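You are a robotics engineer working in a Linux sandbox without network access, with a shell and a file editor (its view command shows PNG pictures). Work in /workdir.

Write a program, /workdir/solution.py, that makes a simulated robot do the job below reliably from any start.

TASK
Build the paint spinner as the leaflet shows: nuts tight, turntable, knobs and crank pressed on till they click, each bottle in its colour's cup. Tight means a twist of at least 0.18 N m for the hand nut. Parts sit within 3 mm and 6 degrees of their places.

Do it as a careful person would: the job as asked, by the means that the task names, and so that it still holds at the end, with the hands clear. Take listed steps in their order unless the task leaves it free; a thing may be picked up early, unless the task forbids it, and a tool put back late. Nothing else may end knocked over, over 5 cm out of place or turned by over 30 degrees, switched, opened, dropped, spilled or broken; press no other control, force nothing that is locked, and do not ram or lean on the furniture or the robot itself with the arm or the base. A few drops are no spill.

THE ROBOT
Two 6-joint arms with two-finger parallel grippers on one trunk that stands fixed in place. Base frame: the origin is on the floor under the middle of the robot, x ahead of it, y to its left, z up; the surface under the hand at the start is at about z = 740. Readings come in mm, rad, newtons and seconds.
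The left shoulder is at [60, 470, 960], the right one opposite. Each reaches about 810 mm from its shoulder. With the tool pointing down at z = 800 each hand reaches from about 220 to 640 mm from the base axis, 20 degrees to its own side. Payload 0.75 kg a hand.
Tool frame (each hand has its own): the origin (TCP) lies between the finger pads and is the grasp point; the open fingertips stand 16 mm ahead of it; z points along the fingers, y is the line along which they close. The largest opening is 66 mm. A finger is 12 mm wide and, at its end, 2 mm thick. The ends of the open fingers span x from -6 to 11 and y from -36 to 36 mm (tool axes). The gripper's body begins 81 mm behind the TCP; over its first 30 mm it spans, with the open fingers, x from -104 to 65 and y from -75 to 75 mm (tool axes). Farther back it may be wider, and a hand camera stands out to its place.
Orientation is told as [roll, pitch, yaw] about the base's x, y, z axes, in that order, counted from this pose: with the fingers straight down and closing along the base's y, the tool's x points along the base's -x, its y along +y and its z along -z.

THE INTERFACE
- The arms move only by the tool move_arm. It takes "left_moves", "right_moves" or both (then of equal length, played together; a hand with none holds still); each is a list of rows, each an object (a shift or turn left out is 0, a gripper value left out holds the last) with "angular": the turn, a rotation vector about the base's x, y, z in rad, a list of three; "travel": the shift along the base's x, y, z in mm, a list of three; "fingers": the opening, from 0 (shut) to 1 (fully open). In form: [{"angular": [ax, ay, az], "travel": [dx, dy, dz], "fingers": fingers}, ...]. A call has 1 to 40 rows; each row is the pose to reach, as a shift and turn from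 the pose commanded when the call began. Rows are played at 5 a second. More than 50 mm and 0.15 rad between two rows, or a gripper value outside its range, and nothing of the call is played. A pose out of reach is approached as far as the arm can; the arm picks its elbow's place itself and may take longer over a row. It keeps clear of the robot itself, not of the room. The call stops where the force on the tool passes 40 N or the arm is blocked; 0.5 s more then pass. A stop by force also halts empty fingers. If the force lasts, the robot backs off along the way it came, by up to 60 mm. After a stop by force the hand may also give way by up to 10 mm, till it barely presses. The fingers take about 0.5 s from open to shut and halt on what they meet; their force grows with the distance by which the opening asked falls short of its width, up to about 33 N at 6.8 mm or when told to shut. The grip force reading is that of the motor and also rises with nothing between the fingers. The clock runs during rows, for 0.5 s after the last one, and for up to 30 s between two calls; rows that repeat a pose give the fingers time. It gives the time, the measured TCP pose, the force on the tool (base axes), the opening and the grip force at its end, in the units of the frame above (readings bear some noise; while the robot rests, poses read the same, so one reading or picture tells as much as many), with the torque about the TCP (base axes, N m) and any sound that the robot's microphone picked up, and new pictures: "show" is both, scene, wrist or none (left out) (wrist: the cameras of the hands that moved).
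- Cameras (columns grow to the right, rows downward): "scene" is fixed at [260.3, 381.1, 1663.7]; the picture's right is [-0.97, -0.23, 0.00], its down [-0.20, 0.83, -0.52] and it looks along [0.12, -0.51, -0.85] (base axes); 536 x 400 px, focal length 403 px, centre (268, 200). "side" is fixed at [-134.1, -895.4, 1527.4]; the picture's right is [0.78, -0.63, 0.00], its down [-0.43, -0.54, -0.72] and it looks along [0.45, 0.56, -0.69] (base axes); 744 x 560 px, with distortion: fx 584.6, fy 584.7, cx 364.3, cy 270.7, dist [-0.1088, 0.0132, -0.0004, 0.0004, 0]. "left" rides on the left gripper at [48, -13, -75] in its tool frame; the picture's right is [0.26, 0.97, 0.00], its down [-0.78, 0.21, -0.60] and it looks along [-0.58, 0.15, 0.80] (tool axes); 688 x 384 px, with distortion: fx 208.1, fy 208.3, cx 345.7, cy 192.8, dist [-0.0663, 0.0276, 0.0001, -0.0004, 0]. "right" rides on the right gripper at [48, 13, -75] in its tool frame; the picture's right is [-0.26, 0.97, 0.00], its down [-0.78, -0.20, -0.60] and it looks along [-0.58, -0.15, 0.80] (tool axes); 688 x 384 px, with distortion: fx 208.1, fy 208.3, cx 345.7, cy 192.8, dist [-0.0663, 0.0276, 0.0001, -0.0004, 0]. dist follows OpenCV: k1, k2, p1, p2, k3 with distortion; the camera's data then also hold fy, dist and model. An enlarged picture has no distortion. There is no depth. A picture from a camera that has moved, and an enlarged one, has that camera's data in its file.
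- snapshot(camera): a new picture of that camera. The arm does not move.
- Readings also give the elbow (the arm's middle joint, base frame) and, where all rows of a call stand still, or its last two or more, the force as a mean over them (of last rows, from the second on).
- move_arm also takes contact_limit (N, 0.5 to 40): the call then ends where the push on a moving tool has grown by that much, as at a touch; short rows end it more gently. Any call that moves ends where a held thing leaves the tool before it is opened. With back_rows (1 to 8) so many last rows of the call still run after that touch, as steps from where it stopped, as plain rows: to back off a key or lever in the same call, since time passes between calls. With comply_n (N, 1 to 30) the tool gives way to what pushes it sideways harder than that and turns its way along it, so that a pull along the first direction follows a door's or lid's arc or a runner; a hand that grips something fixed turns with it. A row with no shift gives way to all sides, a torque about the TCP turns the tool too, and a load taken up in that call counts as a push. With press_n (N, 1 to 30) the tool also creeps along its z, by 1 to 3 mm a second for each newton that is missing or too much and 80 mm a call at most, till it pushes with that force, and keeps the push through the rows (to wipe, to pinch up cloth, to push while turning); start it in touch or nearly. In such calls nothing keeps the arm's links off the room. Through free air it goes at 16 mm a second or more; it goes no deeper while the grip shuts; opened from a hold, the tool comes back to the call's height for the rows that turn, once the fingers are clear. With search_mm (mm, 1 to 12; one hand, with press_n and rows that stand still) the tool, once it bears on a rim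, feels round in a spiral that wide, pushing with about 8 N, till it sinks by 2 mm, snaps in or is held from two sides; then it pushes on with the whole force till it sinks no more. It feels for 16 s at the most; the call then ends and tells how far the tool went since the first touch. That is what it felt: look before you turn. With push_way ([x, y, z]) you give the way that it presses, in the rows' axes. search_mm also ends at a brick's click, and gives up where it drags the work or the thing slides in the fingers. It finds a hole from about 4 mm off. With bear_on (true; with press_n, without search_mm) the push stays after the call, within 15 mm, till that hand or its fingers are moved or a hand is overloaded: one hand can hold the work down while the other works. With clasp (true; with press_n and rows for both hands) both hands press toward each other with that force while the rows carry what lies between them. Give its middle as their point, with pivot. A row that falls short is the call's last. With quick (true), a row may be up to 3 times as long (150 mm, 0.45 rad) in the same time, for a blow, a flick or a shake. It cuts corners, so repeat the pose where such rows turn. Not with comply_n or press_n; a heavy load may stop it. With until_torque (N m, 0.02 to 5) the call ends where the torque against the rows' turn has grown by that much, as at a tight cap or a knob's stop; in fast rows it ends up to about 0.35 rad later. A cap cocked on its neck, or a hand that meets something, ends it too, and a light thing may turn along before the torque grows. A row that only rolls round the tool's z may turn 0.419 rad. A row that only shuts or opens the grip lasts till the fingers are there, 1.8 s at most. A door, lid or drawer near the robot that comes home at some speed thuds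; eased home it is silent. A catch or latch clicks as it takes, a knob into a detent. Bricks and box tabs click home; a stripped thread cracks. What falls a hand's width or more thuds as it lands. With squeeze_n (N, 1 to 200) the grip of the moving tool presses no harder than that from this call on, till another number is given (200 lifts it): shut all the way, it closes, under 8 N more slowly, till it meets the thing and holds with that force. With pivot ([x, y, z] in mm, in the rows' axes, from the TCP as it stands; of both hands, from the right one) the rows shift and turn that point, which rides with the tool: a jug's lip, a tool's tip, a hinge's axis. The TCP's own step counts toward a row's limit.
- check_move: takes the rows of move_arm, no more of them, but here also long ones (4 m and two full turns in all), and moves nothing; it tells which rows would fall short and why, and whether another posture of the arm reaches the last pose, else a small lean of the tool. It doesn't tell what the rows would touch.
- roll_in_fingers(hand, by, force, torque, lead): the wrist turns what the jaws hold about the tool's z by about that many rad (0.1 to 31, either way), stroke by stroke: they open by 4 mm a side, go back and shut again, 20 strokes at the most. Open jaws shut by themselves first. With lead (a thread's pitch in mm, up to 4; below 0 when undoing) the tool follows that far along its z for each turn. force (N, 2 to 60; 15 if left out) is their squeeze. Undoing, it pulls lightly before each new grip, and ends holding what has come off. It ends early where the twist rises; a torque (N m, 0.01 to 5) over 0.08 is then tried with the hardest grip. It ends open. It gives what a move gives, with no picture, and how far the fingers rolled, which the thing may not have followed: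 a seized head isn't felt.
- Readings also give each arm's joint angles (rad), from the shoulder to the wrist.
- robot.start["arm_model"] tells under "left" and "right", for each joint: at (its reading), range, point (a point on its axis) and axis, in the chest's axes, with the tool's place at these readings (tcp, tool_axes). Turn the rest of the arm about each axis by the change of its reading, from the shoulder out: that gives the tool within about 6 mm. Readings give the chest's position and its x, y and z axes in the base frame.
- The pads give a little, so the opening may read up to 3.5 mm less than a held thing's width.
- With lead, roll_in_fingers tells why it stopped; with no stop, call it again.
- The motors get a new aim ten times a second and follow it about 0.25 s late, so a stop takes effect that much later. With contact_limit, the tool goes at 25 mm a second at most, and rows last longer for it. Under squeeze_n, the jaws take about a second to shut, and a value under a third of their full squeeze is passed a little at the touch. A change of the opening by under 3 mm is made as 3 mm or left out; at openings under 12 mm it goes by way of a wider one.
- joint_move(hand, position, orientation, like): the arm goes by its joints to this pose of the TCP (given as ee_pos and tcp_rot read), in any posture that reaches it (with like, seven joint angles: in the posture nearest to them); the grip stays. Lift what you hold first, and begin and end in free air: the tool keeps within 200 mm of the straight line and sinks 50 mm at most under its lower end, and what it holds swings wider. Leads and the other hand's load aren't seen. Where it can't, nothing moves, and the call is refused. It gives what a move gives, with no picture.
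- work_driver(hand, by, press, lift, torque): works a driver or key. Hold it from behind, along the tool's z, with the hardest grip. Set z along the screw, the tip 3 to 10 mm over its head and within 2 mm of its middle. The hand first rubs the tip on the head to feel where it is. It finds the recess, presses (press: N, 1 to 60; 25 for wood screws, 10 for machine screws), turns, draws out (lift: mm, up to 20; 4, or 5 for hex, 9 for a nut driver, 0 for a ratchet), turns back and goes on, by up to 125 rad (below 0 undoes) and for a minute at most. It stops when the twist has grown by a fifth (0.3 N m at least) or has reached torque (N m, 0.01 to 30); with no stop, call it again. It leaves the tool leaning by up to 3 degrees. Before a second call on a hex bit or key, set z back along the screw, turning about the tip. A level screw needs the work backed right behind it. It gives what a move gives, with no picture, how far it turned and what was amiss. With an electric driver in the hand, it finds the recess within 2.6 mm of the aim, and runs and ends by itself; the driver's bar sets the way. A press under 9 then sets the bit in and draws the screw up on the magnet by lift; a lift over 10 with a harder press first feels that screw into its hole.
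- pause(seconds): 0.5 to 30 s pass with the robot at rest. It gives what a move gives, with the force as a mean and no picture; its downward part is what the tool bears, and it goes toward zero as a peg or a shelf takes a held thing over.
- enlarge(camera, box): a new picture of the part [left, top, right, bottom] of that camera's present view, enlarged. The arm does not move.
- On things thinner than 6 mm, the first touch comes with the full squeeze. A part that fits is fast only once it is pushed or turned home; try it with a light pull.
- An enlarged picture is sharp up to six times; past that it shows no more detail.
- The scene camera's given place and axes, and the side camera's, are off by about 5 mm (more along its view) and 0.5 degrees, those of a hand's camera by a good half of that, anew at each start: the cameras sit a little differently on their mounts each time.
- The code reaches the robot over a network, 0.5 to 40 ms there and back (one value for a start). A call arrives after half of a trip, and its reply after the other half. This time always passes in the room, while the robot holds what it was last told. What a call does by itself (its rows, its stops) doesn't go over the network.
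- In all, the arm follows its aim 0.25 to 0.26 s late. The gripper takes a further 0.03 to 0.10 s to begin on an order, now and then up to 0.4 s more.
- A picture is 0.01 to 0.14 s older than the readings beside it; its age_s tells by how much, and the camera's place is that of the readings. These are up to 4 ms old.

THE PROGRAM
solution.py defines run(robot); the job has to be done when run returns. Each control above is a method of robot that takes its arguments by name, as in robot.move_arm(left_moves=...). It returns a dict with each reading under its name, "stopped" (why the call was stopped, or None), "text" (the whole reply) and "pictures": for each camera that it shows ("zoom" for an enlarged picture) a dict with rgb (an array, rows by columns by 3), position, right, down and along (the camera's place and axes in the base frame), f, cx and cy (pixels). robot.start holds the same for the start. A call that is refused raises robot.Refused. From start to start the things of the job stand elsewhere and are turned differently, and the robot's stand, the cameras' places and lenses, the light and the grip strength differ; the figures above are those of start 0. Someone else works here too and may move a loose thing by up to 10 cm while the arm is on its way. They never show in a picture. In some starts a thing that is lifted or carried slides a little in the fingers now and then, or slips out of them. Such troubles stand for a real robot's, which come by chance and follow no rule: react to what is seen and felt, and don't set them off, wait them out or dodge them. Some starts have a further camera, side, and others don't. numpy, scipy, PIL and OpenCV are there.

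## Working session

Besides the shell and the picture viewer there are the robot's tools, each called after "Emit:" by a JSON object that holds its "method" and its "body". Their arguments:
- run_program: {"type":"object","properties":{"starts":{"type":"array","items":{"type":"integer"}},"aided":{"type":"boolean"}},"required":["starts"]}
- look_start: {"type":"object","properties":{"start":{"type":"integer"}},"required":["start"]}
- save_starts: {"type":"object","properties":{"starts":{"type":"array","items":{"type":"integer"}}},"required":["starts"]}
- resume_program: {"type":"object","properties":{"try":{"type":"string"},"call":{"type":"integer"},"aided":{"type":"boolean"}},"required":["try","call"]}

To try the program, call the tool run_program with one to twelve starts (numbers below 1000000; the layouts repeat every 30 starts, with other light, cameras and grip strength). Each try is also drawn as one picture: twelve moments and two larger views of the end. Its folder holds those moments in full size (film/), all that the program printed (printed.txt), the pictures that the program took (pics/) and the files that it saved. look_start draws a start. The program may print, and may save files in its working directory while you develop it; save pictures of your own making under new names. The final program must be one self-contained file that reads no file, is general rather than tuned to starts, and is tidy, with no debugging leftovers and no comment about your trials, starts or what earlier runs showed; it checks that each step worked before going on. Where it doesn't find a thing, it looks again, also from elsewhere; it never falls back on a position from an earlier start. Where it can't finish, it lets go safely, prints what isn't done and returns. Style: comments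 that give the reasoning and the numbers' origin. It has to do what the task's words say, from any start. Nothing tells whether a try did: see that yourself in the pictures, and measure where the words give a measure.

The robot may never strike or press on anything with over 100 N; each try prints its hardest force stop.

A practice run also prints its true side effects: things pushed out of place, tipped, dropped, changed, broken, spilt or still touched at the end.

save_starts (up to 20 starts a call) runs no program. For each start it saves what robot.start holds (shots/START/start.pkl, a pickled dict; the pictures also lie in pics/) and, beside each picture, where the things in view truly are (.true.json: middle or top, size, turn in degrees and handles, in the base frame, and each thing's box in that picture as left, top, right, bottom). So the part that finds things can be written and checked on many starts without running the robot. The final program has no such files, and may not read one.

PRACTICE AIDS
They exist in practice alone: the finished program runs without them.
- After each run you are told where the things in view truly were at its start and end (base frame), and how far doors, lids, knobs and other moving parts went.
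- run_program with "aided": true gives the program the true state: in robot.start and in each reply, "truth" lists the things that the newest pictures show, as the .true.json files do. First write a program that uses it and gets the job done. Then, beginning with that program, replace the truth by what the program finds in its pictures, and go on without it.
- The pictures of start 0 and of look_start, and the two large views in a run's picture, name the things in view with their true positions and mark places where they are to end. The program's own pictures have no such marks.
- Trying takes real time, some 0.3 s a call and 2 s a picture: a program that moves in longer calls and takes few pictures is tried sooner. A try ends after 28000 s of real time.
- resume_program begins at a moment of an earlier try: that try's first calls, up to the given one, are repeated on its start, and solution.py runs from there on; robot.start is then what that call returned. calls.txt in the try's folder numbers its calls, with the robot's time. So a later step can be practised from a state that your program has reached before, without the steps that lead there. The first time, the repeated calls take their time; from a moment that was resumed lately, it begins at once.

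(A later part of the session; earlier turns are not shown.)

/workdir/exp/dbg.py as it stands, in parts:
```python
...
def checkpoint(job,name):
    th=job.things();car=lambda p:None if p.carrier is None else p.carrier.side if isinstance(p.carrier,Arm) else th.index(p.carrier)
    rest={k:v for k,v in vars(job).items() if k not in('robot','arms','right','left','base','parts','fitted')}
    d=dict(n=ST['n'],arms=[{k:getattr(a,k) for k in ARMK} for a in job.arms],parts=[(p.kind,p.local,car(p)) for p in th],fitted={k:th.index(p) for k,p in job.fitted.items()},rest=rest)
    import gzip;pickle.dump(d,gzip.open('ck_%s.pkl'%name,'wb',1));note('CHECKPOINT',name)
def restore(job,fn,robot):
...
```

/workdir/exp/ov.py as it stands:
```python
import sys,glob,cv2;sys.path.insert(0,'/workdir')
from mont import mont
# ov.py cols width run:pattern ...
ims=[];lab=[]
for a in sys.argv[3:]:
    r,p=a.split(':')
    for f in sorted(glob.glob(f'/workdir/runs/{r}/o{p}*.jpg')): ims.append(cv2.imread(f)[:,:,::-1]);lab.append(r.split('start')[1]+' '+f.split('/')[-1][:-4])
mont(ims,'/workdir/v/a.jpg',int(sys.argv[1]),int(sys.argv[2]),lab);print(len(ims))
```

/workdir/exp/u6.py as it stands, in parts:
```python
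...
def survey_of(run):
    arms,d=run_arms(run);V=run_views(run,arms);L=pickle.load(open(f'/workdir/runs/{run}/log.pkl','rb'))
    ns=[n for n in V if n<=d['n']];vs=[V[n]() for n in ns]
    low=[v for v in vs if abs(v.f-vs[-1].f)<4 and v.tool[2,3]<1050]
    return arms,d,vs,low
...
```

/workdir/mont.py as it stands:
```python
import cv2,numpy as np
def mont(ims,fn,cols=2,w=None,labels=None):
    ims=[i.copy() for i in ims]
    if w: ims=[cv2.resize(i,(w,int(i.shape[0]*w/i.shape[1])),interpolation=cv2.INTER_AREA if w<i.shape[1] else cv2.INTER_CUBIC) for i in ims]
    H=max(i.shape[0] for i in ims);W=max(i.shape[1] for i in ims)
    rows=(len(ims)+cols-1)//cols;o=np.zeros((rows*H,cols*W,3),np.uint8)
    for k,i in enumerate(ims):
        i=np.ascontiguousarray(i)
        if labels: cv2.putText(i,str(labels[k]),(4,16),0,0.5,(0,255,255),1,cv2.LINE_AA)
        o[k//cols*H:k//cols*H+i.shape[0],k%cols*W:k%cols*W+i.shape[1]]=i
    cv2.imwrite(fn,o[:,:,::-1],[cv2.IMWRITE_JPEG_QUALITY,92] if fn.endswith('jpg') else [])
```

```bash
cd /workdir && cat > exp/sm.py <<'E'
import sys,re,glob
# sm.py run [from_checkpoint]: one line per step
for d in sorted(glob.glob('/workdir/runs/'+sys.argv[1]+'*')):
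    print('==',d.split('/')[-1]);line='';on=len(sys.argv)<3
    for l in open(d+'/log.txt'):
        if not l.startswith('# '):
            m=re.search(r'(heard|sound|click|thud|crack)[^|]*',l)
            if m and on: line+=' <%s %s>'%(l.split()[0],m.group(0)[:40].strip())
            if 'passed its limit' in l and on: line+=' <%s FORCESTOP>'%l.split()[0]
            continue
        n,t,r=l[2:].strip().split(' ',2);r=re.sub(r'\s+',' ',r).replace('[ ','[').replace(' ]',']');r=re.sub(r'(\.\d)\d',r'\1',r) if not r.startswith(('see','plan')) else r
        if r.startswith('CHECKPOINT'):
            if line: print(line)
            on=on or r.split()[1]==sys.argv[2];line='%s@%s %s:'%(r.split()[1],n,t) if on else '';continue
        if not on or r.startswith(('found','base ')): continue
        if r.startswith('see '):
            m=float(re.search(r' (\d\.\d\d) d',r).group(1))
            if m<0.6: line+=' {%s %s}'%(n,r.split(' d [')[0][4:])
            continue
        if r.startswith('plan'): r=re.sub(r'\[[^\]]*\]','',r,1)
        line+=' | '+r[:150]
    print(line)
E
python3 exp/sm.py 013_
```

```text
== 013_start1
0@144 236s: | plan crank gear 0.08 right 0.10 0.00  None | over [0.1 0.2 32.0] [0.2 -0.2 0.1] | sunk 0.5 31.2 [-0.2 0.7] | seen on seat 0.83 [-0.76 0.37 0.97]
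1@176 310s: | plan double gear 0.20 right 0.06 0.00  None | over [-0.3 -0.3 30.3] [-0.0 0.1 -0.0] | sunk 5.3 31.2 [0.0 0.7] | turned 12.0 -0.2 | seen on seat 0.96 [-1.19 0.33 -0.18]
2@216 360s: | plan spindle 0.08 right 0.08 0.00  None | over [0.2 -0.6 31.4] [0.0 -0.1 0.2] | sunk -0.0 31.2 [-0.1 0.3] | seen on seat 0.73 [-0.54 0.38 0.71]
3@250 401s: | plan spacer 0.29 right 2.90 10.00  None | over [-0.1 -0.2 58.4] [0.0 -0.2 0.4] | sunk 1.4 57.5 [0.4 -0.1] | seen on seat 0.94 [0.24 -0.97 2.96]
4@286 448s: | plan spacer 0.18 right 0.08 0.00  None {307 base see_base 0.43} | over [0.4 0.1 57.3] [0.0 0.0 -0.1] | sunk -1.2 57.5 [-0.1 0.2] | seen on seat 0.93 [-1.36 0. 2.46]
5@329 505s: | plan bridge 0.19 right 0.09 0.00  None | over [0.3 -0.2 32.4] [-0.0 -0.2 -0.4] | sunk 9.3 23.6 [0.4 1.4] | seen on seat 0.91 [0.19 1.02 9.86]
6@362 555s: | Traceback (most recent call last):
7@365 565s: | plan nut 0.30 right 0.06 0.00  None {382 base see_base 0.52} | over [-0.2 -0.7 17.7] [-0.1 -0.0 -0.4] | sunk 3.5 17.8 [0.6 0.7] | rolled 65.6 | rolled 63.5 | rolled 60.7 {398 nut insert 0.07} | seen on seat 0.07 [0. 0. 0.]
8@398 778s: | plan guard 2.51 right 0.07 50.66  None {415 guard check_load 0.23} | mishap can't be seen in the hand {420 base see_base 0.23} {421 guard check_load 0.26} | Traceback (most recent call last):
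== 013_start12
0@94 150s: | plan crank gear 0.08 right 0.06 0.00  None | over [0.1 0.5 30.7] [-0.0 0.2 0.0] | sunk 1.2 31.2 [0.2 0.5] | seen on seat 0.85 [0. 0.69 0.9]
1@130 228s: | plan double gear 0.21 right 0.03 0.00  None | over [-0.4 0.1 30.6] [0.1 0.1 -0.1] | sunk 0.0 31.2 [0.2 0.5] | seen on seat 0.95 [0.17 0.7 0.07]
2@168 272s: | plan spindle 0.14 right 4.34 10.00  None | over [0.2 -0.2 31.4] [0.3 -0.1 -0.3] | sunk 0.3 31.2 [0.7 -0.0] | seen on seat 0.80 [0.61 0.02 0.42]
3@201 313s: | plan spacer 0.10 right 0.11 0.00  None | over [0.5 -0.0 57.8] [-0.0 0.2 -0.1] | sunk 35.8 57.5 [0.5 0.4] {234 spacer insert 0.32} | seen on seat 0.32 [-0. 0. 0.]
4@234 351s: | plan spacer 0.23 right 3.73 10.00  None | over [0.1 0.3 57.1] [0.3 0.0 0.0] | sunk 37.7 57.5 [0.4 -0.5] | seen on seat 0.98 [0.28 0.49 4.31]
5@268 391s: | plan bridge 0.34 right 0.05 0.00  None | over [-0.2 -0.9 34.3] [-0.0 -0.1 0.0] | sunk 3.0 23.6 [0.5 0.8] | seen on seat 0.70 [0.22 0.93 2.7]
6@302 436s: | plan nut 0.43 right 0.04 0.00  None | over [-0.5 -0.3 18.8] [0.0 -0.0 -0.2] | sunk 6.2 17.8 [-0.2 -0.2] | rolled 72.8 | rolled 63.5 | rolled 59.7 | seen on seat 0.80 [-1.91 0.17 -2.55]
7@336 678s: | plan nut 0.17 right 0.01 10.00  None {353 base see_base 0.41} | over [-0.0 0.0 17.1] [-0.0 0.4 0.] | sunk 7.1 17.8 [0.3 -0.4] | rolled 57.0 | rolled 58.8 | rolled 60.7 | seen on seat 0.81 [-1.42 0.93 5.08]
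8@367 813s: | plan guard 2.66 right 0.04 50.66  None {391 base see_base 0.00} | Traceback (most recent call last):
== 013_start24
0@94 147s: | plan crank gear 0.07 right 0.03 0.00  None | over [0.9 0.1 33.8] [0.3 -0.3 -0.2] | sunk 0.7 31.2 [0.7 -0.0] | seen on seat 0.88 [0.47 0.12 0.44]
1@136 233s: | plan double gear 0.19 right 0.01 0.00  None | over [0.3 0.1 32.2] [0.1 0.0 0.2] | sunk 0.7 31.2 [0.1 0.8] | seen on seat 0.96 [0.11 0.46 0.54]
2@172 275s: | plan spindle 0.08 right 0.06 0.00  None | over [0.5 -1.4 33.1] [0.0 -0.2 -0.3] | sunk 0.6 31.2 [0.5 0.5] | seen on seat 0.77 [0.84 0.04 0.49]
3@210 320s: | plan spacer 0.19 right 0.10 10.00  None | over [0.5 0.9 59.9] [0.2 0.0 0.0] | sunk 56.0 57.5 [1.0 0.9] | searched [-1.7 -1.2 1.9] | seen on seat 0.97 [-1. -1.06 1.24]
4@242 361s: | plan spacer 0.20 right 0.10 0.00  None | over [0.1 -0.3 60.1] [-0.0 -0.3 -0.1] | sunk 0.8 57.5 [0.7 -0.6] | seen on seat 0.86 [-0.05 -0.24 2.26]
5@281 408s: | plan bridge 0.14 right 0.07 0.00  None | over [-0.1 0.2 35.8] [0.0 -0.2 0.1] | sunk 0.8 23.6 [0.8 -0.1] | seen on seat 0.85 [1.08 -0.34 0.73]
6@318 455s: | plan nut 0.09 right 4.82 0.00  None | over [0.1 -0.2 18.4] [0. -0.2 0.0] | sunk 7.5 17.8 [0.1 -0.2] | rolled 79.8 | rolled 79.8 | rolled 79.8 | seen on seat 0.69 [0.73 -0.92 3.95]
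7@351 539s: | plan nut 0.12 right 0.02 10.00  None | over [0.2 -0.4 17.9] [0.1 0.2 -0.2] | sunk 7.3 17.8 [0.0 0.2] | rolled 78.6 | rolled 78.6 | rolled 78.6 | seen on seat 0.92 [-0.07 -0.23 7.31]
8@382 621s: | plan guard 0.76 right 0.05 22.06  None {399 guard check_load 0.14} | mishap can't be seen in the hand {404 bridge bring_over 0.00} {405 guard check_load 0.18} | Traceback (most recent call last):
== 013_start5
0@94 149s: | plan crank gear 0.07 right 0.01 0.00  None | over [-0.2 0.3 31.2] [0.2 0.0 -0.0] | sunk 0.4 31.2 [0.5 0.1] | seen on seat 0.89 [0.22 0.13 0.67]
1@130 229s: | plan double gear 0.20 right 0.03 0.00  None | over [-0.1 0.3 30.2] [0.0 0.3 0.0] | sunk 5.9 31.2 [0.7 0.4] | turned 12.0 -0.4 | seen on seat 0.97 [-0.02 0.26 -0.14]
2@170 278s: | plan spindle 0.08 right 0.05 0.00  None | over [1.0 0.8 32.4] [0.1 0.0 -0.2] | sunk -0.1 31.2 [-0.0 0.0] | seen on seat 0.76 [-0.07 0.02 0.12]
3@209 324s: | plan spacer 0.20 right 0.02 10.00  None | over [0.1 -0.0 59.5] [0.2 -0.2 -0.3] | sunk 37.8 57.5 [1.2 0.5] {244 spacer insert 0.12} | seen on seat 0.12 [0. 0. 0.]
4@244 364s: | plan spacer 0.19 right 0.12 0.00  None | over [0.2 -0.1 58.9] [0.0 -0.2 0.] | sunk 37.2 57.5 [0.7 0.1] {276 spacer insert 0.33} | seen on seat 0.33 [0. -0. 0.]
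5@276 402s: | plan bridge 0.55 right 0.05 0.00  None | over [0.0 0.5 35.4] [0.2 -0.2 0.0] | sunk 2.9 23.6 [0.5 -0.0] | seen on seat 0.78 [0.56 -0.34 2.16]
6@314 452s: | plan nut 0.14 right 4.78 10.00  None | over [-0.1 -0.5 16.5] [-0.2 -0.0 -0.2] | sunk 12.4 17.8 [1.2 0.3] | rolled 82.8 | rolled 82.8 | rolled 82.8 | seen on seat 0.82 [-0.38 0.05 1.46]
7@344 548s: | plan nut 0.76 right 0.00 10.00  None | over [0.7 -0.1 18.6] [0.0 -0.2 -0.1] | sunk 6.5 17.8 [0.0 -0.3] | rolled 77.1 | rolled 77.1 | rolled 77.1 | seen on seat 0.98 [0.02 -0.77 5.78]
8@379 659s: | plan guard 2.54 left 0.31 9.50  [438. 30. 746.] {396 guard check_load 0.55} {399 guard check_load 0.55} | plan guard 0.01 right 0.12 9.50  None {423 guard check_load 0.18} | mishap can't be seen in the hand {427 bridge bring_over 0.00} {428 guard check_load 0.09} | Traceback (most recent call last):/workdir/exp/sm.py:20: DeprecationWarning: 'count' is passed as positional argument
  if r.startswith('plan'): r=re.sub(r'\[[^\]]*\]','',r,1)
```

```bash
cd /workdir && sed -i "s/'',r,1)/'',r,count=1)/" exp/sm.py; grep -h 'screw' runs/013_start{1,12,24}/log.txt | cut -c1-480; grep -A14 '^# 22[0-9].*over\|^# 23[0-9].*over' runs/013_start5/log.txt | cut -c1-170
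```

```text
393 661s r screw<insert r0 [] p[ 296.3 -242.9  814.6] F[-0. -2. -2.] M[ 0.06 -0.08  0.03] w38.3 g0 {'hand': 'right', 'by': 20, 'force': 20, 'torque': 0.3, 'lead': 2}  fingers rolled: 18.675 | strokes: 7
394 719s r screw<insert r0 [] p[ 298.  -245.6  812.5] F[1. 1. 1.] M[0.   0.06 0.03] w38.3 g0 {'hand': 'right', 'by': 20, 'force': 20, 'torque': 0.3, 'lead': 2} the twist at the wrist rose to the torque asked for fingers rolled: 12.462 | strokes: 6
395 775s r screw<insert r0 [] p[ 294.7 -254.8  809.7] F[1. 1. 0.] M[-0.05  0.07 -0.01] w58.6 g0 {'hand': 'right', 'by': 20, 'force': 20, 'torque': 0.3, 'lead': 2} the twist at the wrist rose to the torque asked for fingers rolled: 5.917 | strokes: 5
331 544s r screw<insert r0 [] p[ 501.8 -138.8  819.1] F[1. 1. 0.] M[-0.05  0.   -0.02] w65.8 g0 {'hand': 'right', 'by': 20, 'force': 20, 'torque': 0.3, 'lead': 2}  fingers rolled: 8.884 | strokes: 8
332 606s r screw<insert r0 [] p[ 501.2 -138.4  809.8] F[-2. -1. -1.] M[-0.01 -0.05  0.02] w39.5 g0 {'hand': 'right', 'by': 20, 'force': 20, 'torque': 0.3, 'lead': 2}  fingers rolled: 8.063 | strokes: 7
333 674s r screw<insert r0 [] p[ 501.9 -134.2  806. ] F[-5. -4.  1.] M[-0.12  0.06  0.  ] w66.1 g0 {'hand': 'right', 'by': 20, 'force': 20, 'torque': 0.3, 'lead': 2}  fingers rolled: 10.821 | strokes: 4
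362 778s r screw<insert r0 [] p[ 459.8 -411.2  804.9] F[-4. -1.  2.] M[-0.12 -0.08 -0.05] w26.9 g16 {'hand': 'right', 'by': 20, 'force': 20, 'torque': 0.3, 'lead': 2} the grip shut on nothing fingers rolled: 9.076 | strokes: 4
363 809s r screw<insert r0 [] p[ 468.8 -398.3  806.8] F[4. 4. 1.] M[-0.07 -0.18 -0.08] w30.5 g16 {'hand': 'right', 'by': 20, 'force': 20, 'torque': 0.3, 'lead': 2} the grip shut on nothing fingers rolled: 2.985 | strokes: 3
364 811s r screw<insert r0 [] p[ 465.7 -391.6  808.6] F[-2.  6.  0.] M[ 0.06 -0.07 -0.07] w0.0 g23 {'hand': 'right', 'by': 20, 'force': 20, 'torque': 0.3, 'lead': 2} the jaws are shut, and hold nothing fingers rolled: 0.0 | strokes: 0
346 532s r screw<insert r0 [] p[ 535.2 -177.6  826.4] F[-5. -3. -0.] M[ 0.06 -0.09  0.01] w0.0 g8 {'hand': 'right', 'by': 20, 'force': 20, 'torque': 0.3, 'lead': 2} the grip shut on nothing fingers rolled: 0.873 | strokes: 1
347 534s r screw<insert r0 [] p[ 535.2 -177.6  826.4] F[-5. -3. -0.] M[ 0.03 -0.1   0.  ] w0.0 g8 {'hand': 'right', 'by': 20, 'force': 20, 'torque': 0.3, 'lead': 2} the jaws are shut, and hold nothing fingers rolled: 0.0 | strokes: 0
348 536s r screw<insert r0 [] p[ 535.2 -177.6  826.4] F[-5. -3. -0.] M[ 0.06 -0.1  -0.01] w0.0 g8 {'hand': 'right', 'by': 20, 'force': 20, 'torque': 0.3, 'lead': 2} the jaws are shut, and hold nothing fingers rolled: 0.0 | strokes: 0
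377 615s r screw<insert r0 [] p[ 536.2 -458.8  825.1] F[-1. -0. -0.] M[ 0.   -0.12 -0.02] w0.0 g18 {'hand': 'right', 'by': 20, 'force': 20, 'torque': 0.3, 'lead': 2} the grip shut on nothing fingers rolled: 2.618 | strokes: 2
378 617s r screw<insert r0 [] p[ 536.2 -458.8  825.1] F[-1. -0. -0.] M[-0.04 -0.07  0.02] w0.0 g17 {'hand': 'right', 'by': 20, 'force': 20, 'torque': 0.3, 'lead': 2} the jaws are shut, and hold nothing fingers rolled: 0.0 | strokes: 0
379 619s r screw<insert r0 [] p[ 536.2 -458.8  825.1] F[-0. -0. -0.] M[-0.02 -0.11  0.02] w0.0 g18 {'hand': 'right', 'by': 20, 'force': 20, 'torque': 0.3, 'lead': 2} the jaws are shut, and hold nothing fingers rolled: 0.0 | strokes: 0
# 236 354s over [ 0.17 -0.07 59.55] [ 0.27 -0.28 -0.3 ]
237 355s r sink<insert r5 [ 3.4  2.9 -2.8] p[ 486.6 -141.1  825.6] F[-3. -3.  1.] M[-0.11  0.05  0.01] w16.5 g19   
238 356s r sink<insert r5 [ -3.6  -2.6 -11.6] p[ 486.6 -141.3  819.2] F[1. 1. 2.] M[-0.06  0.07 -0.02] w16.5 g20   
239 358s r sink<insert r5 [-0.6  1.  -6.3] p[ 486.6 -141.2  812.4] F[ 1. -0.  2.] M[-0.06  0.1  -0.03] w16.5 g19   
240 360s r sink<insert r5 [-0.2  0.2 -6.8] p[ 487.2 -141.1  811.3] F[-4. -3. 15.] M[-0.18  0.21 -0.02] w16.5 g20   
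241 361s r sink<insert r5 [-0.   0.  -1.1] p[ 487.2 -141.   811.3] F[-5. -4. 15.] M[-0.16  0.24 -0.03] w16.5 g20   
# 241 361s sunk 37.85 57.50 [1.26 0.59]
242 362s r fingers<let_go r1 [0. 0. 0.] p[ 486.6 -140.7  804.4] F[-1. -1.  5.] M[-0.11  0.05  0.  ] w30.5 g0   
243 364s r let_go<insert r6 [ 6.9  4.9 50.3] p[ 486.9 -140.2  828.2] F[-0. -0. -2.] M[ 0.08 -0.09  0.  ] w30.5 g0   
# 244 364s see spacer insert 0.12 d [0. 0. 0.] [0. 0. 0.] at [ 487.63 -141.85  747.94] tilt 0.00
# 244 364s seen on seat 0.12 [0. 0. 0.]
# 244 364s CHECKPOINT 4
245 365s r travel<look_from_above r2 [-1.2 -1.1 29.5] p[ 486.6 -140.3  857.1] F[ 1.  0. -2.] M[ 0.01 -0.07  0.01] w30.5 g0   
246 368s r swing_to<travel r14 [-149.4 -362.4  -21.4] p[ 348.1 -503.8  860.5] F[ 4. -0. -2.] M[0.   0.08 0.02] w66.1 g0   
# 247 368s see spacer inspect 0.98 d [-0.83 -1.47 -0.56] [-3.   -0.73  2.6 ] at [ 358.43 -489.92  748.73] tilt 3.11
```

```bash
cd /workdir && rm -f v/a.jpg && python3 exp/ov.py 2 688 013_start24:0399 013_start24:0404_*bridge 013_start5:0396 013_start5:0423 013_start1:0415 013_start12:0391 013_start1:0362 013_start5:0314; grep -h 'see guard' runs/013_start{5,12}/log.txt | cut -c1-150; grep -h -B3 -A3 'fingers<take' runs/013_start24/log.txt | tail -7 | cut -c1-170
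```

```text
8
# 384 674s see guard inspect 0.98 d [0.05 0.19 0.  ] [-0.96  0.28 -0.81] at [591.4   84.56 741.09] tilt 0.45
# 387 680s see guard take 0.95 d [-0.25 -0.05  0.33] [-0.38 -1.75  0.52] at [591.16  82.77 741.5 ] tilt 0.28
# 396 690s see guard check_load 0.55 d [-1.59  1.26 -0.22] [-2.27 -1.97  1.35] at [588.1   82.06 778.08] tilt 2.39
# 399 694s see guard check_load 0.55 d [-0.06  0.02 -0.01] [-0.38 -0.29  0.16] at [437.    28.27 774.01] tilt 0.20
# 409 708s see guard inspect 0.98 d [ 0.19  0.28 -0.02] [ 0.53 -0.82 -3.52] at [437.89  27.29 742.96] tilt 0.24
# 414 724s see guard take 0.87 d [-0.25  0.31  0.5 ] [ 1.3  -1.7   2.88] at [439.23  25.58 745.78] tilt 0.51
# 423 734s see guard check_load 0.18 d [0. 0. 0.] [0. 0. 0.] at [436.94  23.86 780.96] tilt 1.08
# 428 739s see guard check_load 0.09 d [0. 0. 0.] [0. 0. 0.] at [ 461.42 -275.05  869.02] tilt 1.62
# 372 829s see guard inspect 0.98 d [-0.08 -0.02  0.  ] [ 0.63 -1.05  1.05] at [581.07  81.66 744.77] tilt 0.08
# 377 846s see guard take 0.93 d [-0.08 -0.23 -0.01] [ 2.23  0.03 -2.55] at [583.32  81.68 742.2 ] tilt 0.20
# 384 854s see guard check_load 0.92 d [ 2.56 -2.3   0.32] [-0.15 -2.39  2.88] at [583.25  76.17 780.36] tilt 3.09
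393 653s r approach<take r1 [-1.2  1.5 13.8] p[481.4  33.1 804.1] F[ 7.  6. -2.] M[-0.07  0.12  0.  ] w15.0 g0   
394 654s r approach<take r4 [  2.5  -3.1 -28.8] p[483.5  33.4 802.4] F[-6. -6.  1.] M[-0.09  0.12  0.01] w15.0 g0   
395 656s r take r8 [  3.5   1.3 -25.3] p[487.6  35.  777.5] F[-6. -6.  1.] M[-0.08  0.04  0.03] w15.0 g0   
396 657s r fingers<take r1 [0. 0. 0.] p[488.   35.2 777.4] F[-4. -5.  1.] M[-0.14  0.1   0.02] w3.3 g33 {'squeeze_n': 30}  
397 658s r take r5 [ 4.2  5.2 37.1] p[487.8  35.4 782.3] F[ 5.  6. -3.] M[-0.08  0.11 -0.01] w3.3 g34   
398 660s r take r4 [-1.1 -1.5 32. ] p[487.   36.  811.5] F[ 0.  2. -4.] M[ 0.07  0.02 -0.01] w3.3 g32   
# 399 660s see guard check_load 0.14 d [0. 0. 0.] [0. 0. 0.] at [557.12  49.73 775.66] tilt 0.90
```

View /workdir/v/a.jpg

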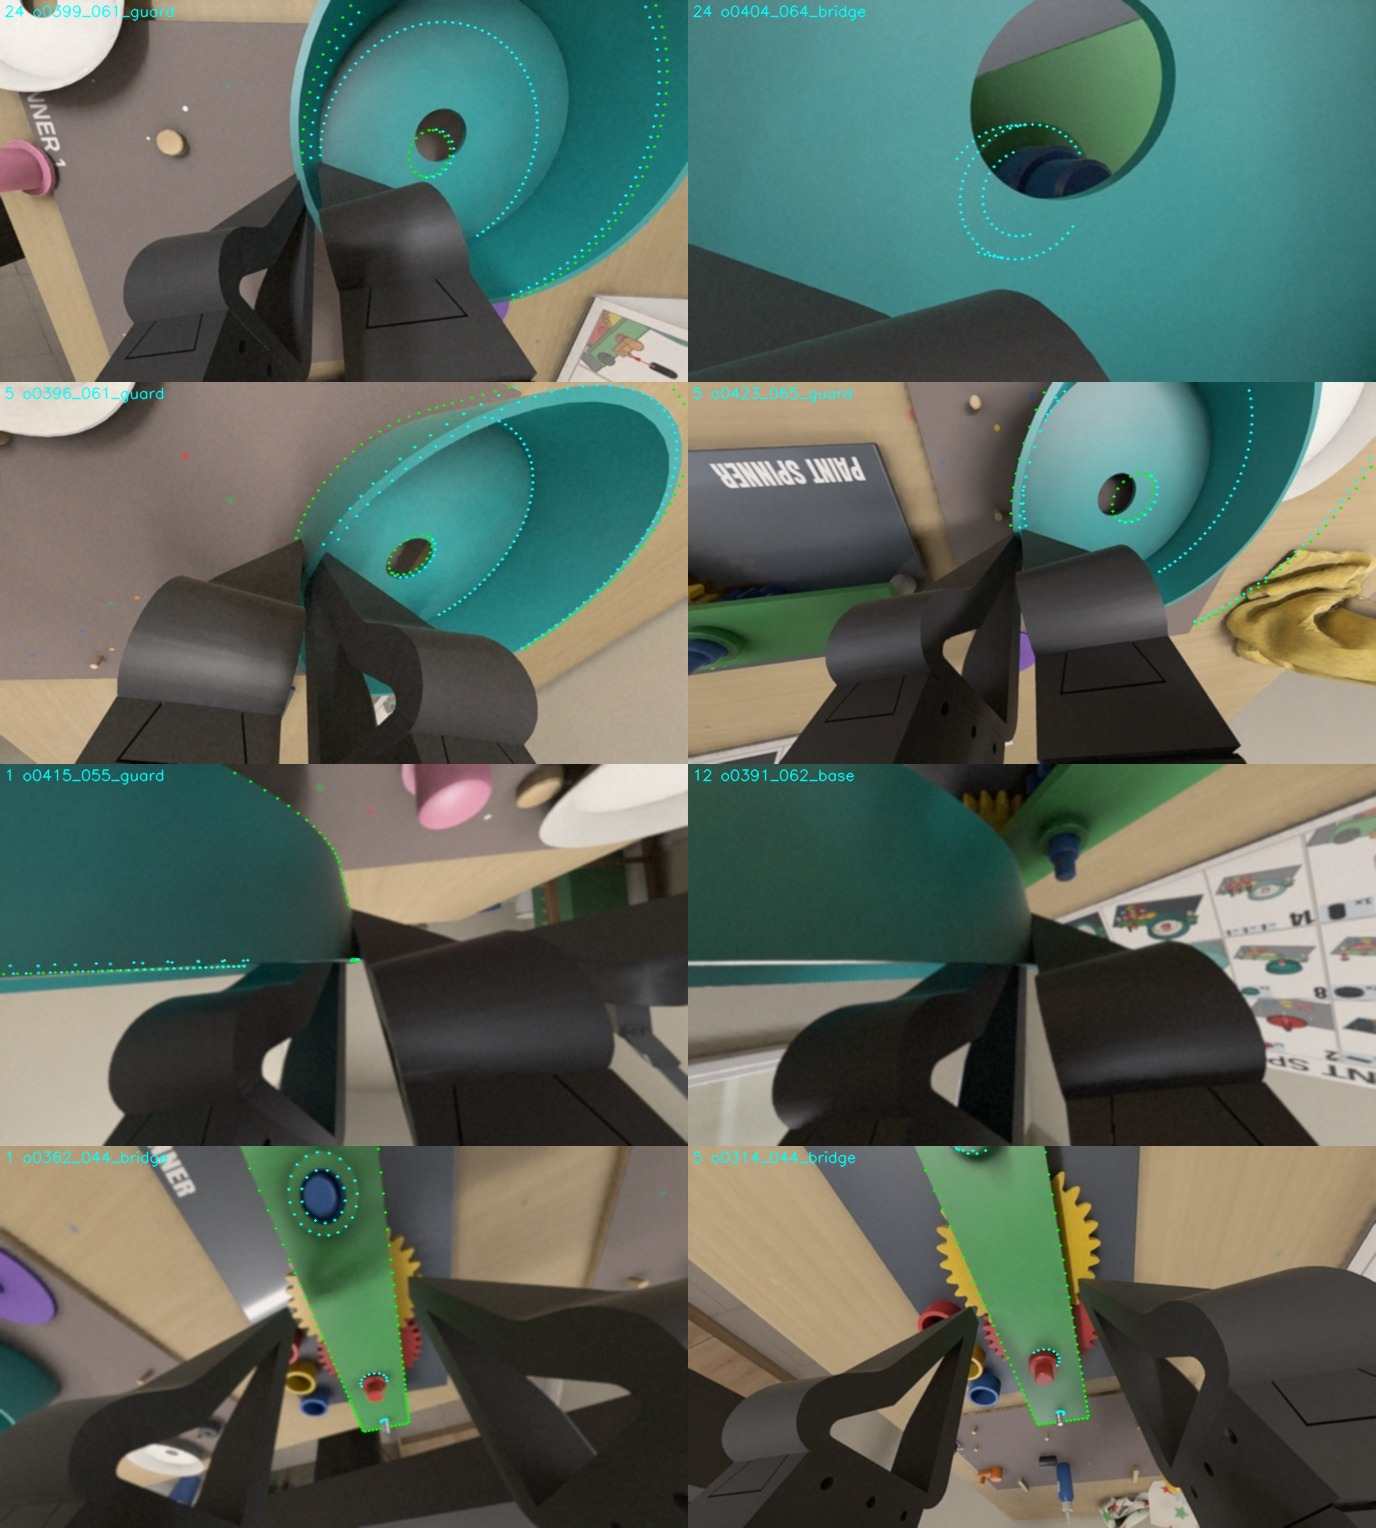

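```bash
cd /workdir && wc -l src/* && cat build.sh
```

```text
    1 src/ORDER
   98 src/a_geom.py
  153 src/b_shape.py
  222 src/c_arm.py
  154 src/c_parts.py
  260 src/d_see.py
   85 src/e_cal.py
   49 src/f_start.py
   99 src/g_find.py
  138 src/h_room.py
  204 src/i_plan.py
  152 src/j_bench.py
  155 src/k_hands.py
   73 src/l_job.py
 1843 total
#!/bin/bash
# usage: build.sh [experiment files...]
cd /workdir; cat $(cat src/ORDER) "$@" > solution.py; python3 -m py_compile solution.py && wc -l solution.py
```

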